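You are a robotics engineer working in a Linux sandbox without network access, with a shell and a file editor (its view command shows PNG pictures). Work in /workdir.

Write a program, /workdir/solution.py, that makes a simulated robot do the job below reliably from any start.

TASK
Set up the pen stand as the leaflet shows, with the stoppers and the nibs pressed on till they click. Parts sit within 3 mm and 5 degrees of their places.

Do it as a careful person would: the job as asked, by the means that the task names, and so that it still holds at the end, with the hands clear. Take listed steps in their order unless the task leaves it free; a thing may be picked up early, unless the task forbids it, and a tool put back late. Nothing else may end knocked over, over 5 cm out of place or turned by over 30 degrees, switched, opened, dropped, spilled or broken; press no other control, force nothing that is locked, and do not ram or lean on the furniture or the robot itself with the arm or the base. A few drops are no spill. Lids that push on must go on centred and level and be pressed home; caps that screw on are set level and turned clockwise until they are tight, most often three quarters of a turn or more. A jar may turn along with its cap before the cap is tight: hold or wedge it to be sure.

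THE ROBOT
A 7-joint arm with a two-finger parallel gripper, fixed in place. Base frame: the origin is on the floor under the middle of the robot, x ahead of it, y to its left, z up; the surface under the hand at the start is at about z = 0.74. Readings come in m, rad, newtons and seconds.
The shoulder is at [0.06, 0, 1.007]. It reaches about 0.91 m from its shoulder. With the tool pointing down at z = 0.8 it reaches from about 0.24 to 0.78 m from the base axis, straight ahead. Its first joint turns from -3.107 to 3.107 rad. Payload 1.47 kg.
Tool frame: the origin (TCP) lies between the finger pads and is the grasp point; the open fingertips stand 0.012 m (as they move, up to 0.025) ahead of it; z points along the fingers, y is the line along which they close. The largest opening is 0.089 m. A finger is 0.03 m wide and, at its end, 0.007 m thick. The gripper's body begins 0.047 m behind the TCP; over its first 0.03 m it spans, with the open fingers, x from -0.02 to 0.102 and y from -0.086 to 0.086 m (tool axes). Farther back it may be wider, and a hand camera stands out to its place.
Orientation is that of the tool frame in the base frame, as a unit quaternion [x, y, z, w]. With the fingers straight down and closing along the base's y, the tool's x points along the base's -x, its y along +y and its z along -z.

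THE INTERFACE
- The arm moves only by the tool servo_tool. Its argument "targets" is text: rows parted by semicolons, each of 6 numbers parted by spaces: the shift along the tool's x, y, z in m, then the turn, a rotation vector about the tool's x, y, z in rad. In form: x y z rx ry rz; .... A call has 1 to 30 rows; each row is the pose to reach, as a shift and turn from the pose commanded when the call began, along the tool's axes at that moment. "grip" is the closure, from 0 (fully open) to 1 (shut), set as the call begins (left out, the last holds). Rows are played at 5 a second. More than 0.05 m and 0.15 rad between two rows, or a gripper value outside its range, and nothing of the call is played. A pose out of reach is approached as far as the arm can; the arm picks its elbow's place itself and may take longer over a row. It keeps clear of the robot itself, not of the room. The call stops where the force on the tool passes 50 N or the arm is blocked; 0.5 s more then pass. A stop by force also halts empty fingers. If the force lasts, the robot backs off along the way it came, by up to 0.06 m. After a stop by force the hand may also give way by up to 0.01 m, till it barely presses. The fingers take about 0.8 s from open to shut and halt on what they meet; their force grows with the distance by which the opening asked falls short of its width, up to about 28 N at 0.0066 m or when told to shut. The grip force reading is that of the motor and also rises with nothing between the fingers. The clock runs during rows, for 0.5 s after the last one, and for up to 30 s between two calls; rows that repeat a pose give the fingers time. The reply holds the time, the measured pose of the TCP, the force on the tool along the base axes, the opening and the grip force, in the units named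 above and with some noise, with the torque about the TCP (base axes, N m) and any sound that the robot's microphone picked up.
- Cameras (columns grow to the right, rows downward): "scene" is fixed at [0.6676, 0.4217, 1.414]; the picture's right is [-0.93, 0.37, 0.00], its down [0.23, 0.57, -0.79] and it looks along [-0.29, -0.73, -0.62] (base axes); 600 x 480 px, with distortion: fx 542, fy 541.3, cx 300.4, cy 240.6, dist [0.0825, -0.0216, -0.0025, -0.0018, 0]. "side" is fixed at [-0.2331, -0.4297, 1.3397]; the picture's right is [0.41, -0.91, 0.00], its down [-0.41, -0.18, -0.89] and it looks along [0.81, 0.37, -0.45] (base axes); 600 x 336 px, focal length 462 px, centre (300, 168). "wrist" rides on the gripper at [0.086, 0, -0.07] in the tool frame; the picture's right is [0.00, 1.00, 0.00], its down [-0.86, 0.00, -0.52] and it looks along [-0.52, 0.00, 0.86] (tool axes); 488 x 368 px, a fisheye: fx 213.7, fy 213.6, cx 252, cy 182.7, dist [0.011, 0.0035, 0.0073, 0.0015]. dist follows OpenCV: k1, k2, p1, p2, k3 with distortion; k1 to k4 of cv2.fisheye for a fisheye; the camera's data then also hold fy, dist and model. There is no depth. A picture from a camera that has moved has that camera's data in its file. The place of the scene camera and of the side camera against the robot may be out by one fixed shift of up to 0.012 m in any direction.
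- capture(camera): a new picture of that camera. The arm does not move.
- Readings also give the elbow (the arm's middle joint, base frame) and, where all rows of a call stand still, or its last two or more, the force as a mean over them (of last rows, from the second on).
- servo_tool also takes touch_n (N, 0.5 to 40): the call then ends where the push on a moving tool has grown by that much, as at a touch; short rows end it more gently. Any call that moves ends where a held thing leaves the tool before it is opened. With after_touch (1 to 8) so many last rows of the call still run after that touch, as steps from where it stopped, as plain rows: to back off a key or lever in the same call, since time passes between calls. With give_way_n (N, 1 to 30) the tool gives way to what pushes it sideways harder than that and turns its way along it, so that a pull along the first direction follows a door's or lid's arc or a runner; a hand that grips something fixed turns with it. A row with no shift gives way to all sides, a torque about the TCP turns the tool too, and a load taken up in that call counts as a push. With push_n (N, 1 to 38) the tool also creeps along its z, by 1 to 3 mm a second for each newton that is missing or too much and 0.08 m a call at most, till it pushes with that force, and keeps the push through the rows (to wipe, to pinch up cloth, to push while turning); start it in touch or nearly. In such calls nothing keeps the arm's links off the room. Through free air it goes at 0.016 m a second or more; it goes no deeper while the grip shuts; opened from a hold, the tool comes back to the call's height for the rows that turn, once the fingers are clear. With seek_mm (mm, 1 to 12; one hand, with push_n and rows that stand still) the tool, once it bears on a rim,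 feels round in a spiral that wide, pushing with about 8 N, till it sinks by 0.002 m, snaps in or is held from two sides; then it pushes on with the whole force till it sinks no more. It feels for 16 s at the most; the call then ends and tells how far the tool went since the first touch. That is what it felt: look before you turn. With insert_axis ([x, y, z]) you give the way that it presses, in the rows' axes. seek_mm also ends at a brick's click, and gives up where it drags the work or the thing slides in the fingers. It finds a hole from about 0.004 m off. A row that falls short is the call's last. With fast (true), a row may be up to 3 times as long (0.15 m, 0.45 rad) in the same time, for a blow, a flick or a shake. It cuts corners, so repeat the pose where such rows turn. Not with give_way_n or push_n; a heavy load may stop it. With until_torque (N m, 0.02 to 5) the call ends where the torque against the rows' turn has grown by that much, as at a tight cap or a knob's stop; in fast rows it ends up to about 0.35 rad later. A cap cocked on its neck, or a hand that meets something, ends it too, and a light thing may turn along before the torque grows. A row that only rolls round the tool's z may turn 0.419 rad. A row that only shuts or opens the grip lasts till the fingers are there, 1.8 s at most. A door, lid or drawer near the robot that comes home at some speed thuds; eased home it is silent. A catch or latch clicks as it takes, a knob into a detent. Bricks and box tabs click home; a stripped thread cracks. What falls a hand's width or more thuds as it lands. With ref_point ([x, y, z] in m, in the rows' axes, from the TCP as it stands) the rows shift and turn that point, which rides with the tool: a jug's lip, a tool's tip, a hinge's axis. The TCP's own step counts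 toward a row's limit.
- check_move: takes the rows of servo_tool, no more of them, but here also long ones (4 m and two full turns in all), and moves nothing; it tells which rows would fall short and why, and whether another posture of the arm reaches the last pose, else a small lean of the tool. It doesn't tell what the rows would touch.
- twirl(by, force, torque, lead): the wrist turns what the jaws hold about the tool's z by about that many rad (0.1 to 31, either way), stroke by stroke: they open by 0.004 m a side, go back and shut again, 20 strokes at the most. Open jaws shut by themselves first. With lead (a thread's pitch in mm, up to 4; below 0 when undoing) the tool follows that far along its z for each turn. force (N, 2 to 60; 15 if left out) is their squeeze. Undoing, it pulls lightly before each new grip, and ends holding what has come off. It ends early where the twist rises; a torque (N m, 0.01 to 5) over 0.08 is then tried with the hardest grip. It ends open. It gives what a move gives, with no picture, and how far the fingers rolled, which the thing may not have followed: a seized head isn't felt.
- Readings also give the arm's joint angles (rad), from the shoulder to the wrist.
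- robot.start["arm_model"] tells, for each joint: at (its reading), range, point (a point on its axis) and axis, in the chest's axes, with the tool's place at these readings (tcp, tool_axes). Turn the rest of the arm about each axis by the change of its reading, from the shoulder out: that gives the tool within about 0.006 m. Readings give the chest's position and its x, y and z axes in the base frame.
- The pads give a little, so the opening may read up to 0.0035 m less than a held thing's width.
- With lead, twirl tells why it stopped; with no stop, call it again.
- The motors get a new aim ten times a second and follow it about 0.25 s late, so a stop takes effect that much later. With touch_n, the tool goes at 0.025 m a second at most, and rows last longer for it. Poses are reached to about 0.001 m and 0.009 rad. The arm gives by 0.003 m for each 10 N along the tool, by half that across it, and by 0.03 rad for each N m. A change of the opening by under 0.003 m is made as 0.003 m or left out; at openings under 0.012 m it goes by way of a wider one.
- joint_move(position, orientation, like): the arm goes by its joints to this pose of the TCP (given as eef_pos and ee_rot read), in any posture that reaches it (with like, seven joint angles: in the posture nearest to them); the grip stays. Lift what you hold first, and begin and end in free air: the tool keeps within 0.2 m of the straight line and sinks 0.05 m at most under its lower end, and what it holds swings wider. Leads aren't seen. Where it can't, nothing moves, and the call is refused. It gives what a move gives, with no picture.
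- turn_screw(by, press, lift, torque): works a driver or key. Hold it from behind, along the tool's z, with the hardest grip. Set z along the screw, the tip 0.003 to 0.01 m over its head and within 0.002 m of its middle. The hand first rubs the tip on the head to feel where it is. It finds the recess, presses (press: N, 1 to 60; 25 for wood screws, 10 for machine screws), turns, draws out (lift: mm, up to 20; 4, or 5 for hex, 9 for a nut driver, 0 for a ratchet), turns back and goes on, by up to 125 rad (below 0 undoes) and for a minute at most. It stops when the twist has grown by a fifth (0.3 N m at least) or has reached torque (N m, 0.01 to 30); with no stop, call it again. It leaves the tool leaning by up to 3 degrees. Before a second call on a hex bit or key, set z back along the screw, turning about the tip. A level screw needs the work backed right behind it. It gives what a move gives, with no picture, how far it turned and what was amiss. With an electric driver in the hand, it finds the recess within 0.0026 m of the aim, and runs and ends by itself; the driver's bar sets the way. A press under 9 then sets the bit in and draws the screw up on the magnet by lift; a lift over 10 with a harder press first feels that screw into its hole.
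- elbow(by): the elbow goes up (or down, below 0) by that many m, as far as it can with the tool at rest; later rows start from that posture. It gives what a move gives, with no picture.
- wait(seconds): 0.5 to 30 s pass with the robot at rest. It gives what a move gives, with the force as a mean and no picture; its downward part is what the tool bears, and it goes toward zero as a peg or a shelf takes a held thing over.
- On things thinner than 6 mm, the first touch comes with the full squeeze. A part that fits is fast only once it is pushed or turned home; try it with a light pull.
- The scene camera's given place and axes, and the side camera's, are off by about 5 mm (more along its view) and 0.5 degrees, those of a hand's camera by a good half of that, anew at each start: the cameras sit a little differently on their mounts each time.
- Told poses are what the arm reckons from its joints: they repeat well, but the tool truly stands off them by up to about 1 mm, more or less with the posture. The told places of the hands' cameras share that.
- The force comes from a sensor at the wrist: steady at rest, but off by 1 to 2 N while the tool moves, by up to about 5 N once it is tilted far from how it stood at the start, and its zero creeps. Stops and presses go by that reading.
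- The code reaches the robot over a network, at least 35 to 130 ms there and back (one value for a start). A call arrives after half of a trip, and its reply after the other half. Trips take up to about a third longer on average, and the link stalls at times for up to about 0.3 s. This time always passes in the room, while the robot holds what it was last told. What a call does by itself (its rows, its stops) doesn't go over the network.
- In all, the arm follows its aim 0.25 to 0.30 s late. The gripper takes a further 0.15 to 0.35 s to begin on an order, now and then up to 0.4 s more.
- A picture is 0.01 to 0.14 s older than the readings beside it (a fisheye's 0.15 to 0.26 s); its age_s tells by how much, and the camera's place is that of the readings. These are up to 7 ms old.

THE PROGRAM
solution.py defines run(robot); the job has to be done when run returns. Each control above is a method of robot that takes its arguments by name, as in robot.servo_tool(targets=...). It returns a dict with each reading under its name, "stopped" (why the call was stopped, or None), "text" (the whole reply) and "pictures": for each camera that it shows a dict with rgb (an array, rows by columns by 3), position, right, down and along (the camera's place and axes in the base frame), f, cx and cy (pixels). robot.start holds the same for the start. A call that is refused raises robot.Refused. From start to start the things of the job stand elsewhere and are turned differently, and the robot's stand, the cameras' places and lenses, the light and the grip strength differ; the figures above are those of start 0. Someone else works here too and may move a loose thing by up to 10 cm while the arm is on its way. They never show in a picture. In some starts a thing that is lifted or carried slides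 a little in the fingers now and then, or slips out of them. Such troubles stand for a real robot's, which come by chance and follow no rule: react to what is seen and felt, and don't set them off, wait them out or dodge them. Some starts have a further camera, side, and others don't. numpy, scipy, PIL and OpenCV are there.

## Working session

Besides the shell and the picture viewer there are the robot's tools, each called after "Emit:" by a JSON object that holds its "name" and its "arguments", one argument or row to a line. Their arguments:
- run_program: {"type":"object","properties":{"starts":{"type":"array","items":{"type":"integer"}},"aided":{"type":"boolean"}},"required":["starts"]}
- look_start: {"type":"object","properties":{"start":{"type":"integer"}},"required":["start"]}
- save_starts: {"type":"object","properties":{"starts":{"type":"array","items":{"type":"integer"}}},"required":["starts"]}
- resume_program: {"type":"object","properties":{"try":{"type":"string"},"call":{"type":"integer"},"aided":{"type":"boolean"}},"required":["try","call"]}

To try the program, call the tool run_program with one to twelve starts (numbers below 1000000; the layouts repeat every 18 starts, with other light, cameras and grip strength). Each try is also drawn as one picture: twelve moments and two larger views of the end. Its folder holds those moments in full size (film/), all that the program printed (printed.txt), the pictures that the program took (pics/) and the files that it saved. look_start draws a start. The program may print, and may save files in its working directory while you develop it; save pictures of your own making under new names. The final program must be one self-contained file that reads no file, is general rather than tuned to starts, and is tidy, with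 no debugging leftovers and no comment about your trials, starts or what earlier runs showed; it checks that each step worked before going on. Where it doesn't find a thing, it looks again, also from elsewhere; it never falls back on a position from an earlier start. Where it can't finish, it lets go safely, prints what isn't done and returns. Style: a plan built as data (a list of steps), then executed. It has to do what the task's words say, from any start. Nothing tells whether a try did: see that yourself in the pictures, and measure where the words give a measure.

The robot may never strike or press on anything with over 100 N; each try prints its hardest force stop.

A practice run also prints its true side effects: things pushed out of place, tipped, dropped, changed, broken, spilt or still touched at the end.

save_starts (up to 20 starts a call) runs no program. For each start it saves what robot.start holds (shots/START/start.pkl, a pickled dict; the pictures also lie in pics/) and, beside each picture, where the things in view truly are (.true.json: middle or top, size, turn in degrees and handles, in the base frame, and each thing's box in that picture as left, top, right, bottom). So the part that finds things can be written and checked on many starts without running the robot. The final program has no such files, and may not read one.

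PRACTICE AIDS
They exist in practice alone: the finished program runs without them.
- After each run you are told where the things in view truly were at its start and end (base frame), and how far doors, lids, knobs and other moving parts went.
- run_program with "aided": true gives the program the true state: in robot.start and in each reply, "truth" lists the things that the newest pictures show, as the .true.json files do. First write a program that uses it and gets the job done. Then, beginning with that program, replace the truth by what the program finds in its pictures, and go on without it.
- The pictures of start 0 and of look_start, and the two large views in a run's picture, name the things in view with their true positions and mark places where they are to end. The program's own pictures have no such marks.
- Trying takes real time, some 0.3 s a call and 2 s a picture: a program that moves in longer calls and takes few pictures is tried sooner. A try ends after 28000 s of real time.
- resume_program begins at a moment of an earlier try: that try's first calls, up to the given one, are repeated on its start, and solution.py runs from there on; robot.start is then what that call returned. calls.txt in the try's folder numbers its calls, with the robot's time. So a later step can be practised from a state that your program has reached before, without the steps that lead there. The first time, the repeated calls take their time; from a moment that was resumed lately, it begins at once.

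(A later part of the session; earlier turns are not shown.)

```bash
cd /workdir && ls && wc -l src/*.py && cat dev/build.sh
```

```text
__pycache__
dev
pics
runs
shots
solution.py
src
start0
   361 src/10_shapes.py
   189 src/20_view.py
   425 src/25_find.py
   130 src/27_scene.py
   147 src/30_arm.py
   294 src/40_plan.py
   524 src/50_job.py
  2070 total
#!/bin/bash
cd /workdir; cat src/*.py > solution.py
if [ "$1" = dbg ]; then cat dev/logwrap.py >> solution.py; fi
python3 -m py_compile solution.py && wc -l solution.py
```

```bash
cd /workdir && cat src/50_job.py
```

```text
# ------------------------------------------------------------------- the job

# How each part goes in: the depth from first touch to home and the miss that it forgives (mm),
# the push that counts as a touch, and the most that it is pressed with till it clicks (N).
Fitting = namedtuple('Fitting', 'depth catch touch press')
FITS = {'inkwell': Fitting(14, 1.6, 5, 0), 'stopper': Fitting(7, 1, 5, 30), 'black holder': Fitting(34, 2.2, 4, 0),
        'red holder': Fitting(34, 2.2, 4, 0), 'nib': Fitting(8.4, 1.1, 2, 25)}
AWKWARD, FAR_OVER = 14, 125 * DEG
LOOKOUTS = [(0.45, 0.1, 1.07), (0.45, -0.15, 1.07), (0.42, 0.33, 1.07), (0.58, 0.1, 1.07)]
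ROUNDS = [[(0, -0.06, -2.4), (0, 0.06, -0.8), (0, -0.06, 0.8), (0, 0.06, 2.4)],
          [(-0.1, -0.17, 0), (0.08, -0.15, 1.6), (0.08, 0.15, -1.6), (-0.1, 0.17, 2.7)],
          [(-0.1, 0.22, 1.4), (0, -0.28, 1.4), (0, -0.1, 0), (0.1, 0.1, 0)]]
MOST_TOUCHES, MOST_STRAYS = 26, 3


def likeliest_offset(misses, catch):
    """How far off its reckoned place a hole most likely is, given the misses: offsets, each with what it rules out."""
    offsets = grid(*[np.linspace(-4.5, 4.5, 37) * catch] * 2, [0])
    odds = (1 + dot(offsets, offsets) / (1.7 * catch) ** 2) ** -2
    for miss, reach in misses:
        odds *= 1 - 0.9 * np.exp(-(norm((offsets - miss)[:, :2]) / reach) ** 4)
    return offsets[gaussian_filter(odds.reshape(37, 37), 2).argmax()]


class Worker:
    """Carries out the steps of a plan."""

    def __init__(self, robot, plan):
        self.arm, self.plan = Arm(robot), plan
        self.scene, self.fresh = None, False
        self.part, self.hold, self.lay, self.doubted = None, None, False, False
        self.pressed, self.refuted = set(), []

    # Moving

    def obstacles(self):
        return self.scene.things if self.scene else []

    def load(self):
        return self.hold.pose(self.part.solids[0].skin(5 * MM)) if self.part else None

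    def grips(self, hold):
        return abs(self.arm.gap - hold.width) < max(4 * MM, hold.width / 4)

    def check_grip(self):
        if self.part and (self.arm.lost_load or not self.grips(self.hold)):
            kind, self.part, self.fresh = self.part.kind, None, False
            raise Trouble(f'the {kind} is no longer between the fingers')

    def hold_is_known(self):
        return not self.doubted and abs(self.arm.gap - self.hold.width) < 2.5 * MM

    def has_room(self, pose, room):
        return slack_of([pose])[0] > 0 and clearance([pose], [self.arm.gap], self.obstacles(), self.load())[0] > room

    def follow(self, poses, **options):
        """Move; a touch that was asked for ends the move and gives True, any other stop is trouble."""
        arrived = self.arm.follow(poses, **options)
        self.check_grip()
        if not arrived and not ('touch_n' in options and self.arm.touched):
            raise Trouble(f'the arm stopped: {self.arm.stopped}')
        return not arrived

    def move(self, pose, step=0.012, **options):
        return self.follow(slide(self.arm.tool, pose, step), **options)

    def settle(self, pose):
        """Move, and again if the hand has come to rest beside the pose."""
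        for _ in range(3):
            self.move(pose)
            if norm((self.arm.tool.p - pose.p)[:2]) < 0.45 * MM:
                break

    def travel(self, pose):
        if self.arm.twisted:
            self.arm.untwist()
        self.follow(route(self.arm.tool, pose, self.arm.gap, self.obstacles(), self.load()))
        self.arm.raise_elbow()

    def rise(self, by=LIFT):
        """Straight up, as far as the arm reaches."""
        poses = slide(self.arm.tool, self.arm.tool.shifted(by * Z), 0.01)
        self.follow([pose for pose, slack in zip(poses, slack_of(poses)) if slack > -6 * MM] or poses[:1])

    # Looking

    def look_from(self, place, roll):
        """A list of one picture from about this place, or of none if the hand can't go there."""
        for rise, inward in grid((0, 0.03, 0.07, 0.12), (0, 0.05, 0.1)):
            p = np.array(place) + rise * Z - inward * unit([*place[:2], 0])
            pose = Pose(p, tool_axes(p, -Z, np.array(roll)))
            if self.has_room(pose, 18 * MM):
                self.travel(pose)
                view = self.arm.look()
                for solid in self.part.solids if self.part else ():
                    view.hand.solids.append(Box(solid.low / MM - 1, solid.high / MM + 1, HAND, frame=self.hold.pose))
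                return [view]
        return []

    def look_for_board(self, views):
        """Look from high up, from one place after another till the board shows; adds the pictures to the views."""
        for place in LOOKOUTS:
            views += self.look_from(place, -2.7)
            self.arm.camera.balance(views)
            board = find_board(views)
            if board:
                self.arm.open_to(FULL_GAP)
                return board
        raise Trouble('the board is not in sight')

    def survey(self, attempt):
        """Look at the table from several sides, and from more while anything is missing; no two attempts look alike."""
        views = []
        board = self.scene.get('board') if self.part else self.look_for_board(views)
        middle = board.pose.p + turn(2.4 * attempt * Z) @ (min(0.012 * attempt, 0.04) * X)
        for stations in ROUNDS:
            for x, y, roll in stations:
                views += self.look_from((middle[0] + x, middle[1] + y, 0.965), roll)
            try:
                self.scene = Scene(self.plan, views, self.part and self.part.kind, self.refuted)
                self.fresh = True
                if self.scene.complete:
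                    break
            except Trouble:
                if stations is ROUNDS[-1]:
                    raise

    def miss(self, thing):
        self.refuted.append(Thing(thing.kind, thing.pose))
        raise Trouble(f'the {thing.kind} is not where it was')

    def check_surroundings(self, view):
        """Anything loose that is plainly not where it was calls for a new survey."""
        for thing in self.scene.loose('inkwell', 'stopper', 'red holder') + [self.scene.get('base')]:
            suits, contrast, _, pixels = colour_check(thing, [view], self.scene.things + [self.part] * bool(self.part))
            if pixels > 250 and suits < 0.3 and contrast < 0.1 and self.scene.trust(thing) == 1:
                self.miss(thing)

    def inspect_hold(self):
        """See how the part sits between the fingers now, unless it is too small for that; returns the picture."""
        view, tool = self.arm.look(), self.arm.tool
        self.part.pose = tool @ self.hold.pose
        pads = tool.shifted(tool.axis * (tip_of(self.arm.gap) - 7 * MM))
        swings = self.lay and self.part.kind != 'stopper'
        if self.part.kind != 'nib' and follow_slide(self.part, view, self.scene.things, pads, swings):
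            self.hold = self.hold._replace(pose=tool.inverse() @ self.part.pose)
        self.part.pose = tool @ self.hold.pose
        return view

    def inspect_base(self, views):
        """Fit the base, if enough of it shows; returns the share of its edges that do."""
        base = self.scene.placed['base']
        before, sigma = base.pose, ([3 * MM, 3 * MM, 1e-5, 1e-4, 1e-4, 0.01], np.eye(3))
        share = refit(base, views, self.scene.things + [self.part], sigma, (), SHORT_REACHES)
        if share < 0.45:
            base.pose = before
        return share

    def inspect_carrier(self, step, views):
        """Fit the thing that the held part goes on, from its place on the base unless the hand looks past that."""
        carrier, others = self.scene.placed[step.on], self.scene.things + [self.part]
        if step.on == 'base':
            sure = self.inspect_base(views)
        else:
            if self.arm.tool.tilt < FAR_OVER:
                refit(carrier, views, others, seat_leeway(carrier), (), (8, 5, 3))
            else:
                self.inspect_base(views)
                carrier.pose = self.scene.seat(next(s for s in self.plan if s.name == step.on))
            sure = confirm(carrier, views, others, seated=True)
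        if sure < SURE:
            raise Trouble(f'the {step.on} is not where it was')

    # Handling

    def take(self, part, transfer, lift=True):
        """Grip a part. Gives False, with nothing done, if the close look shows that it needs another grip."""
        hold = transfer.hold
        self.arm.open_to(opening_at(transfer.pick, hold.width, self.scene.without(part))[1])
        self.travel(transfer.pick.shifted(LIFT * Z))
        view = self.arm.look()
        before, middle, seated = part.pose, part.middle, part in self.scene.placed.values()
        if confirm(part, [view], self.scene.things, seated) < SURE:
            part.pose = before
            self.miss(part)
        self.check_surroundings(view)
        if angle(before.axis, part.pose.axis) > 25 * DEG:
            return False
        swing = between(before.axis, part.pose.axis) * (not part.standing)
        picks = [Pose(part.middle, turn(share * swing)) @ transfer.pick.shifted(-middle) for share in (1, 0.6, 0.3, 0)]
        pick = picks[np.argmax(np.minimum(slack_of(picks), 0))]
        self.settle(pick.shifted(25 * MM * Z))
        if self.move(pick, step=0.005, touch_n=4) and self.arm.tool.p[2] > pick.p[2] + 2.5 * MM:
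            raise Trouble(f'the fingers met something over the {part.kind}')
        self.arm.open_to(0)
        if not self.grips(hold):
            self.miss(part)
        pose = self.arm.tool.inverse() @ part.pose
        middle = pose(hold.pose.local((tip_of(hold.width) - 7 * MM) * Z)[2] * Z)
        squared = hold.pose.axis if abs(hold.pose.axis[1]) > 0.5 else pose.axis * (1, 0, 1)
        level = Pose(middle * (1, 0, 1), turn(between(pose.axis, squared))) @ Pose(-middle)
        self.part, self.hold = part, hold._replace(pose=level @ pose, width=self.arm.gap)
        self.lay, self.doubted = not part.standing, False
        self.arm.sounds.clear()
        if lift:
            self.scene.things.remove(part)
            self.rise()
            self.inspect_hold()
        return True

    def aim(self, goal, near):
        """The tool pose, about as `near`, that puts the held part at the goal; the part's spin is left free."""
        axis = (near @ self.hold.pose).axis
        R = turn(between(axis, goal.axis)) @ near.R
        return Pose(goal.p - R @ self.hold.pose.p, R)

    def release(self):
        """Open, withdraw, and return the part that was held."""
        part, self.part = self.part, None
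        part.pose = self.arm.tool @ self.hold.pose
        self.arm.open_to(opening_at(self.arm.tool, self.hold.width, self.scene.without(part))[1])
        self.rise()
        return part

    def set_down(self, goal, near):
        """Put the held part down at a free place, and see that it stays there."""
        self.travel(self.aim(goal, near).shifted(LIFT * Z))
        self.check_surroundings(self.inspect_hold())
        place = self.aim(goal, near)
        self.move(place.shifted(22 * MM * Z))
        self.lower(place, 3)
        part = self.release()
        part.pose = Pose([*part.pose.p[:2], goal.p[2]], turn(between(part.pose.axis, goal.axis)) @ part.pose.R)
        sure = confirm(part, [self.arm.look()], self.scene.things)
        self.scene.things.append(part)
        if sure < SURE:
            raise Trouble(f'the {part.kind} did not stay as it was put down')

    def relay(self, part, transfer):
        """Move a part to a free place."""
        if self.take(part, transfer):
            self.set_down(transfer.goal, transfer.place)

    def shove(self, part, start, end):
        """Push a part along with the shut fingertips."""
        self.arm.open_to(0)
        self.travel(start.shifted(LIFT * Z))
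        self.refuted.append(part)
        self.settle(start.shifted(15 * MM * Z))
        if self.move(start, step=0.004, touch_n=3):
            if self.arm.tool.p[2] > start.p[2] + 2.5 * MM:
                raise Trouble(f'the fingers met something beside the {part.kind}')
            end = end.shifted((self.arm.tool.p[2] - start.p[2] + 1.5 * MM) * Z)
            self.move(self.arm.tool.shifted(1.5 * MM * Z))
        self.move(end, step=0.004, touch_n=4)
        self.rise()
        self.fresh = False

    def put_away(self):
        """Put the held part down on a free place, as nearly upright as the hold allows."""
        for tilt in resting_tilts(self.part.kind, 180):
            for _, goal in free_places(self.scene, self.part, tilt):
                leg = Leg(goal, self.hold, self.scene.things)
                _, k = cheapest([leg])
                if k is not None:
                    return self.set_down(goal, leg.tool(k))
        raise Trouble(f'there is no place to put the {self.part.kind} down')

    def put_below(self):
        """Put the held part down on whatever is under it."""
        self.move(self.arm.tool.shifted((TABLE_Z - self.arm.tool.p[2]) * Z), step=0.005, touch_n=3)
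        self.release()

    def lower(self, home, touch):
        """Go down towards a pose till something is touched; returns how far above it that is."""
        self.move(home.shifted(-6 * MM * Z), step=0.003, touch_n=touch)
        return self.arm.tool.p[2] - home.p[2]

    def line_up(self, step, near):
        """Bring the held part close over its place, looking on the way; returns the tool's pose for its home.

        A hand that leans far over judges distance poorly, so it also looks from both sides.
        """
        fitting, views = FITS[step.kind], [self.inspect_hold()]
        above = (fitting.depth + 12) * MM * Z
        for aside in (-0.03, 0.03, 0) if near.tilt < FAR_OVER else ():
            pose = self.aim(self.scene.seat(step), near).shifted(above + aside * near.R[:, 1])
            if self.has_room(pose, 5 * MM):
                self.move(pose, step=0.005, touch_n=fitting.touch)
                views.append(self.arm.look())
        self.inspect_carrier(step, views)
        self.check_surroundings(views[0])
        self.move(self.aim(self.scene.seat(step), near).shifted(above), step=0.005, touch_n=fitting.touch)
        self.inspect_carrier(step, views + [self.inspect_hold()])
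        return self.aim(self.scene.seat(step), near)

    def insert(self, step, home):
        """Lower the held part into its place, feeling round for it where it lands on the rim.

        The part may hang lower in the fingers than is known, so the highest touch is taken as the rim.
        A nib sinks as deep beside its peg as on it, so it is on only once it has clicked.
        """
        fitting, touches, strays = FITS[step.kind], [], []
        rim, hover, offset = fitting.depth * MM, self.arm.tool.p[2] - home.p[2], 0 * Z
        while len(touches) < MOST_TOUCHES and len(strays) < MOST_STRAYS and self.hold_is_known():
            self.settle(home.shifted(offset + hover * Z))
            self.lower(home.shifted(offset), fitting.touch)
            touch = self.arm.tool(self.hold.pose.p) - home(self.hold.pose.p)
            if touch[2] > rim - 3 * MM:
                touches.append(touch)
                rim = max(rim, touch[2])
            elif step.kind != 'nib' or self.press(step) and self.arm.heard_click:
                return
            else:
                strays.append(touch)
            hover, catch = rim + min(fitting.depth + 2, 10) * MM, fitting.catch * MM
            self.move(Pose([*self.arm.tool.p[:2], home.p[2] + hover], home.R))
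            hits = [touch * (1, 1, 0) for touch in touches if touch[2] < rim - 3 * MM]
            misses = [(touch, catch) for touch in touches] + [(stray, 2.5 * catch) for stray in strays]
            offset = hits[len(touches) % len(hits)] if hits else likeliest_offset(misses, catch)
        self.doubted = True
        raise Trouble(f'the {step.kind} does not go into its place')

    def press(self, step):
        """Press the held part straight down, a little harder each time, till it clicks, and ease off.

        Says whether it clicked or bore the whole push.
        """
        start, idle = self.arm.tool, self.arm.force[2]

        def nudge(down):
            self.arm.follow([Pose([*start.p[:2], self.arm.tool.p[2] - down], start.R)])
            self.check_grip()
            return self.arm.force[2] - idle

        push = nudge(3 * MM)
        for _ in range(22):
            if self.arm.heard_click or push > FITS[step.kind].press or start.p[2] - self.arm.tool.p[2] > 7 * MM:
                break
            push = nudge(2 * MM)
        home = self.arm.heard_click or push > FITS[step.kind].press
        for _ in range(6):
            if push > 3:
                push = nudge(-min(0.4 * push, 5) * MM)
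        return home

    # Steps

    def done(self, step):
        return step.name in self.scene.placed and (step.name in self.pressed or not FITS[step.kind].press)

    def fetch(self, step):
        """Take a loose part for the step if it can go into its place; else bring it nearer to upright or into the open.

        Whatever lies in the way at that place comes first, then what lies close to it. The grip
        on a part that lies is less sure, so it has to leave the fingers room to sink further.
        """
        seat, awkward = self.scene.seat(step), {}

        def precedence(part):
            far = norm(part.middle - seat.p)
            return far + round(part.pose.tilt) * (far > 0.05)

        parts = self.scene.blockers(step)[:1] or sorted(self.scene.loose(step.kind), key=precedence)
        for part in parts:
            things = self.scene.without(part)
            upright = part.pose.tilt < 35 * DEG
            grips = (GRIPS if upright else STEADY_GRIPS).get(part.kind)
            if grips and part.kind == step.kind:
                goal = seat if upright else seat.shifted(-3 * MM * Z)
                transfer = plan_transfer(part, grips, [(0, goal)], things, keep_facing=upright and part.kind == 'nib')
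                if transfer:
                    return self.take(part, transfer)
            for tilt in resting_tilts(part.kind, part.pose.tilt / DEG + 15):
                transfer = plan_transfer(part, GRIPS[part.kind], free_places(self.scene, part, tilt), things)
                if transfer and transfer.cost < AWKWARD:
                    return self.relay(part, transfer)
                awkward[part] = awkward.get(part) or transfer
        for part in parts:
            shove = plan_shove(self.scene, part) if part.kind == 'nib' or not awkward.get(part) else None
            if shove:
                return self.shove(part, *shove)
            if awkward.get(part):
                return self.relay(part, awkward[part])
        raise Trouble(f'no {step.kind} can be reached' if parts else f'no {step.kind} is in sight')

    def seat_held(self, step, near):
        """Put the held part into its place, press it home if the hold suits that, and let go."""
        fitting, home = FITS[step.kind], self.line_up(step, near)
        self.pressed.discard(step.name)
        self.insert(step, home)
        for _ in range(2):
            if not fitting.press and self.arm.tool.p[2] - home.p[2] > 3 * MM:
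                self.lower(Pose([*self.arm.tool.p[:2], home.p[2]], home.R), fitting.touch + 2)
        if fitting.press and not self.arm.heard_click and self.arm.tool.tilt > 140 * DEG:
            self.press(step)
        if self.arm.heard_click:
            self.pressed.add(step.name)
        elif fitting.press and norm(((self.arm.tool @ self.hold.pose).p - self.scene.seat(step).p)[:2]) > 4.5 * MM:
            raise Trouble(f'the {step.kind} has come down beside its place')
        self.check_seated(step, self.release())

    def check_seated(self, step, part):
        """The step counts as placed only when a new picture shows the part in its place."""
        seat = self.scene.seat(step)
        part.pose = Pose(seat.p, turn(between(part.pose.axis, seat.axis)) @ part.pose.R)
        self.scene.placed.pop(step.name, None)
        self.scene.things = self.scene.without(part)
        sure = confirm(part, [self.arm.look()], self.scene.things, seated=True)
        if sure < SURE or not self.scene.is_home(part, step):
            raise Trouble(f'the {step.name} is not seen in its place')
        self.scene.place(part, step)

    def deliver(self, step):
        """Carry the held part to the step's place and seat it, or put it away if that cannot be done."""
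        leg = Leg(self.scene.seat(step), self.hold, self.scene.things)
        _, k = cheapest([leg], 5 * (step.kind == 'nib') * (np.arange(len(SPINS)) > 0))
        wanted = self.part.kind == step.kind and step.name not in self.scene.placed and not self.scene.blockers(step)
        if k is None or not wanted or not self.hold_is_known():
            return self.put_away()
        self.travel(leg.tool(k).shifted(max(LIFT, (FITS[step.kind].depth + 22) * MM) * Z))
        if self.hold_is_known():
            self.seat_held(step, leg.tool(k))

    def press_placed(self, step):
        """Grip the part that sits in the step's place, and press it home."""
        part = self.scene.placed[step.name]
        transfer = plan_press(part, self.scene.without(part))
        if not (transfer and self.take(part, transfer, lift=False)):
            raise Trouble(f'the {step.name} cannot be reached')
        if self.press(step):
            self.pressed.add(step.name)
        self.check_seated(step, self.release())

    def advance(self, step):
        """Do the next thing that the step needs."""
        if self.part:
            self.deliver(step)
        elif step.name in self.scene.placed:
            self.press_placed(step)
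        else:
            self.fetch(step)

    @contextmanager
    def reporting(self, doing):
        """Print any trouble, and go on."""
        try:
            yield
        except (Trouble, self.arm.robot.Refused) as trouble:
            print(f'While {doing}: {trouble}')

    def recover(self):
        """After trouble: open an empty hand a little and lift the hand clear."""
        self.fresh = False
        with self.reporting('backing off'):
            if not self.part and self.arm.gap < 20 * MM:
                self.arm.open_to(20 * MM)
            self.rise()

    def work(self):
        """Go through the plan in its order, and look it over at the end; returns the steps that are not done."""
        tries, troubles, looked_over = Counter(), Counter(), False
        while troubles[None] < MOST_TROUBLES:
            step = None
            try:
                if not self.fresh:
                    self.survey(troubles.total())
                    looked_over = True
                step = next((s for s in self.plan if s.on in self.scene.placed and not self.done(s)
                             and tries[s] < MOST_TRIES and troubles[s] < MOST_TROUBLES), None)
                if step:
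                    tries[step] += 1
                    looked_over = False
                    self.advance(step)
                elif self.part:
                    self.put_away()
                elif looked_over:
                    break
                else:
                    self.fresh = False
            except (Trouble, self.arm.robot.Refused) as trouble:
                print(f'Looking again: {trouble}')
                troubles[step] += 1
                self.recover()
        return [step for step in self.plan if not (self.scene and self.done(step))]

    def finish(self):
        """Leave nothing in the hand and the hand clear of the work."""
        for let_go in (self.put_away, self.put_below):
            if self.part:
                with self.reporting('letting go'):
                    let_go()
        with self.reporting('withdrawing'):
            self.rise()
            self.look_from(LOOKOUTS[0], -2.7)


def resting_tilts(kind, most):
    """The tilts, up to `most`, at which a part can be put down."""
    return [tilt for tilt in REST_TILTS[kind] if tilt < min(most, 150)]


# A step puts a part of a kind on the base or on an earlier step's part, at a place (mm) in that one's frame.
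Step = namedtuple('Step', 'name kind on at')
MOST_TRIES, MOST_TROUBLES = 24, 9
PLAN = [
    Step('left inkwell', 'inkwell', 'base', (*WELLS[0], WELL_FLOOR)),
    Step('right inkwell', 'inkwell', 'base', (*WELLS[1], WELL_FLOOR)),
    Step('left stopper', 'stopper', 'left inkwell', (0, 0, 26)),
    Step('right stopper', 'stopper', 'right inkwell', (0, 0, 26)),
    Step('black holder', 'black holder', 'base', (*SOCKETS[0], SLATE_TOP)),
    Step('red holder', 'red holder', 'base', (*SOCKETS[1], SLATE_TOP)),
    Step('left nib', 'nib', 'black holder', (0, 0, 120.6)),
    Step('right nib', 'nib', 'red holder', (0, 0, 120.6)),
]


def run(robot):
    worker = Worker(robot, PLAN)
    undone = worker.work()
    worker.finish()
    print('Not done: ' + ', '.join(step.name for step in undone) if undone else 'The pen stand is set up.')
```

```bash
cd /workdir && cat runs/049_start328/printed.txt | head -40; grep -n "left the tool\|lost" runs/049_start328/trace.txt | head; cat src/30_arm.py
```

```text
Looking again: the inkwell is no longer between the fingers
Looking again: no inkwell is in sight
Looking again: no inkwell is in sight
Looking again: no inkwell is in sight
Looking again: no inkwell is in sight
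Looking again: no inkwell is in sight
Looking again: no inkwell is in sight
Looking again: no inkwell is in sight
Looking again: no inkwell is in sight
Looking again: no inkwell is in sight
Not done: right inkwell, right stopper
61:   #22 t61 r6  (497.7 255.2 836.0) lean0 j(0.2 -0.1 0.8 0.1) F(-0.1 0.4 0.2) gap21.7 gf2 stopped in row 6: the held thing left the tool; the commanded pose is  


# ------------------------------------------------------------------- the arm

SHOULDER = np.array([0.06, 0, 1.007])
UPPER_ARM, FOREARM, FOREARM_DROOP = 0.2977, 0.3512, 12.75 * DEG
WRIST_BACK, WRIST_ASIDE = 0.2468, 0.076
ROLL_LIMIT = 2.85
CAMERA = Pose((0.086, 0, -0.0695), np.stack([Y, turn(-31.1 * DEG * Y) @ -X, turn(-31.1 * DEG * Y) @ Z], 1))


def posture(p, z):
    """The arm with its elbow up, for TCP places p and tool directions z (any number).

    Returns the elbow, the wrist centre, the direction from that towards the
    tool's axis, and how far inside its reach the arm is (below 0: outside).
    A straight wrist counts as out of reach, as the arm flips over there.
    """
    flange = p - WRIST_BACK * z
    wrist = flange - WRIST_ASIDE * unit((flange - SHOULDER) * (1, 1, 0))
    for _ in range(5):
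        line = wrist - SHOULDER
        span, out = norm(line), unit(line * (1, 1, 0))
        lift = np.arcsin(line[..., 2] / span) + np.arccos(
            np.clip((span ** 2 + UPPER_ARM ** 2 - FOREARM ** 2) / (2 * span * UPPER_ARM), -1, 1))
        elbow = SHOULDER + UPPER_ARM * (np.cos(lift)[..., None] * out + np.sin(lift)[..., None] * Z)
        slope = np.arcsin(unit(wrist - elbow)[..., 2]) - FOREARM_DROOP
        forearm = np.cos(slope)[..., None] * out + np.sin(slope)[..., None] * Z
        outward = np.cross(z, np.cross(Z, out))
        bend = dot(forearm, outward)
        aside = unit(square_to(forearm, z) + outward * np.maximum(0.1 - bend, 0)[..., None])
        wrist = flange - WRIST_ASIDE * aside
    line = wrist - SHOULDER
    kink = np.hypot(np.maximum(bend, 0), dot(z, np.cross(Z, out))) + 1.5 * np.minimum(bend, 0)
    slack = np.min([UPPER_ARM + FOREARM - 0.009 - norm(line), norm(line[..., :2]) - 0.15,
                    0.1 * (2.35 - angle(forearm, z)), 0.1 * (kink - 0.25)], 0)
    return elbow, wrist, aside, slack


def slack_of(poses):
    return posture(np.array([pose.p for pose in poses]), np.array([pose.axis for pose in poses]))[3]


def roll_of(p, R):
    """The last joint's angle for tool poses, and how far inside its reach the arm is."""
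    _, _, aside, slack = posture(p, R[..., 2])
    return np.arctan2(-dot(aside, R[..., 1]), dot(aside, R[..., 0])), slack


def tool_axes(p, z, roll):
    aside = posture(p, z)[2]
    x = np.cos(roll)[..., None] * aside + np.sin(roll)[..., None] * np.cross(z, aside)
    return np.stack([x, np.cross(z, x), z], -1)


def sweep(a, b, step=0.036, swing=0.11):
    """Tool poses from a to b on a straight line; the last joint never passes its stop."""
    rolls = [roll_of(e.p, e.R)[0] for e in (a, b)]
    count = int(max(norm(b.p - a.p) / step, (abs(rolls[1] - rolls[0]) + angle(a.axis, b.axis)) / swing)) + 1
    while True:
        t = np.linspace(0, 1, count + 1)
        p, z = a.p + t[:, None] * (b.p - a.p), unit(a.axis + t[:, None] * (b.axis - a.axis))
        R = tool_axes(p, z, rolls[0] + t * (rolls[1] - rolls[0]))
        if norm(turn_of(R[:-1].transpose(0, 2, 1) @ R[1:])).max() < 1.15 * swing or count > 150:
            return [Pose(*e) for e in zip(p[1:], R[1:])]
        count += 1 + count // 4


def slide(a, b, step):
    """Tool poses from a to a nearby b."""
    by = turn_of(b.R @ a.R.T)
    count = int(max(norm(b.p - a.p) / step, norm(by) / 0.1)) + 1
    return [Pose(a.p + t * (b.p - a.p), turn(t * by) @ a.R) for t in np.linspace(0, 1, count + 1)[1:]]


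class Arm:
    """The robot's controls, in terms of poses."""

    def __init__(self, robot):
        self.robot, self.camera = robot, Camera()
        self.sightings, self.sounds = [], []
        self.read(robot.start)

    def read(self, reply):
        self.tool = Pose(reply['eef_pos'], Rotation.from_quat(reply['ee_rot']).as_matrix())
        self.force, self.gap = np.array(reply['ft_force']), reply['finger_gap']
        self.elbow, self.joints, self.stopped = np.array(reply['elbow']), reply['joint angles'], reply['stopped']
        self.sounds += [line for line in reply['text'].splitlines() if line.startswith('heard')]

    @property
    def touched(self):
        return 'changed by as much' in (self.stopped or '')

    @property
    def lost_load(self):
        return 'left the tool' in (self.stopped or '')

    @property
    def heard_click(self):
        return any(word in sound for sound in self.sounds for word in ('snap', 'click'))

    def follow(self, poses, rest=1, **options):
        """Play the poses; says whether all of them were played."""
        poses = poses + poses[-1:] * rest
        for k in range(0, len(poses), 30):
            rows = [self.tool.inverse() @ pose for pose in poses[k:k + 30]]
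            text = '; '.join(' '.join(f'{v:.5f}' for v in (*row.p, *turn_of(row.R))) for row in rows)
            self.read(self.robot.servo_tool(targets=text, **options))
            left = self.tool.inverse() @ poses[k:k + 30][-1]
            if not self.stopped and (norm(left.p) > 9 * MM or norm(turn_of(left.R)) > 4 * DEG):
                self.stopped = 'it fell short of its aim'
            if self.stopped:
                return False
        return True

    def raise_elbow(self):
        """The elbow drifts aside and down as the hand rolls; the paths are planned with it up."""
        if norm(self.elbow - posture(self.tool.p, self.tool.axis)[0]) > 0.04:
            self.read(self.robot.elbow(by=0.2))

    @property
    def twisted(self):
        """The arm is not in the posture that the paths are planned for."""
        roll = roll_of(self.tool.p, self.tool.R)[0]
        return abs(self.joints[4]) > 2.3 or self.joints[5] < -0.3 or abs(self.joints[6] - roll) > 2.2

    def untwist(self):
        """Rise, and go by the joints to the arm's usual posture."""
        self.follow(slide(self.tool, self.tool.shifted(max(1.03 - self.tool.p[2], 0) * Z), 0.02))
        bearing = heading(self.tool.p - SHOULDER)
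        p = SHOULDER + turn(bearing * Z) @ (0.4, 0, 0.09)
        quaternion = Rotation.from_matrix(tool_axes(p, -Z, np.array(0))).as_quat()
        self.read(self.robot.joint_move(position=p.tolist(), orientation=quaternion.tolist(),
                                        like=[float(bearing), -0.19, 0, 1.9, 0, 1.43, 0]))

    def open_to(self, gap):
        self.follow([self.tool], rest=0, grip=float(np.clip(1 - gap / FULL_GAP, 0, 1)))

    def look(self):
        """A picture from the wrist, in the frame in which the TCP is told."""
        picture = self.robot.capture(camera='wrist')['pictures']['wrist']
        axes = Rotation.from_matrix(np.stack([picture[k] for k in ('right', 'down', 'along')], 1)).as_matrix()
        self.sightings.append((self.tool.R, picture['position'] - self.tool(CAMERA.p)))
        rows = np.vstack([np.hstack([R, np.eye(3)]) for R, _ in self.sightings])
        apart = np.linalg.solve(rows.T @ rows + np.diag([0.5, 0.5, 0.5, 0.05, 0.05, 0.05]),
                                rows.T @ np.concatenate([d for _, d in self.sightings]))
        return View(picture, Pose(picture['position'] - apart[3:], axes), self.camera, self.tool, self.gap)
```

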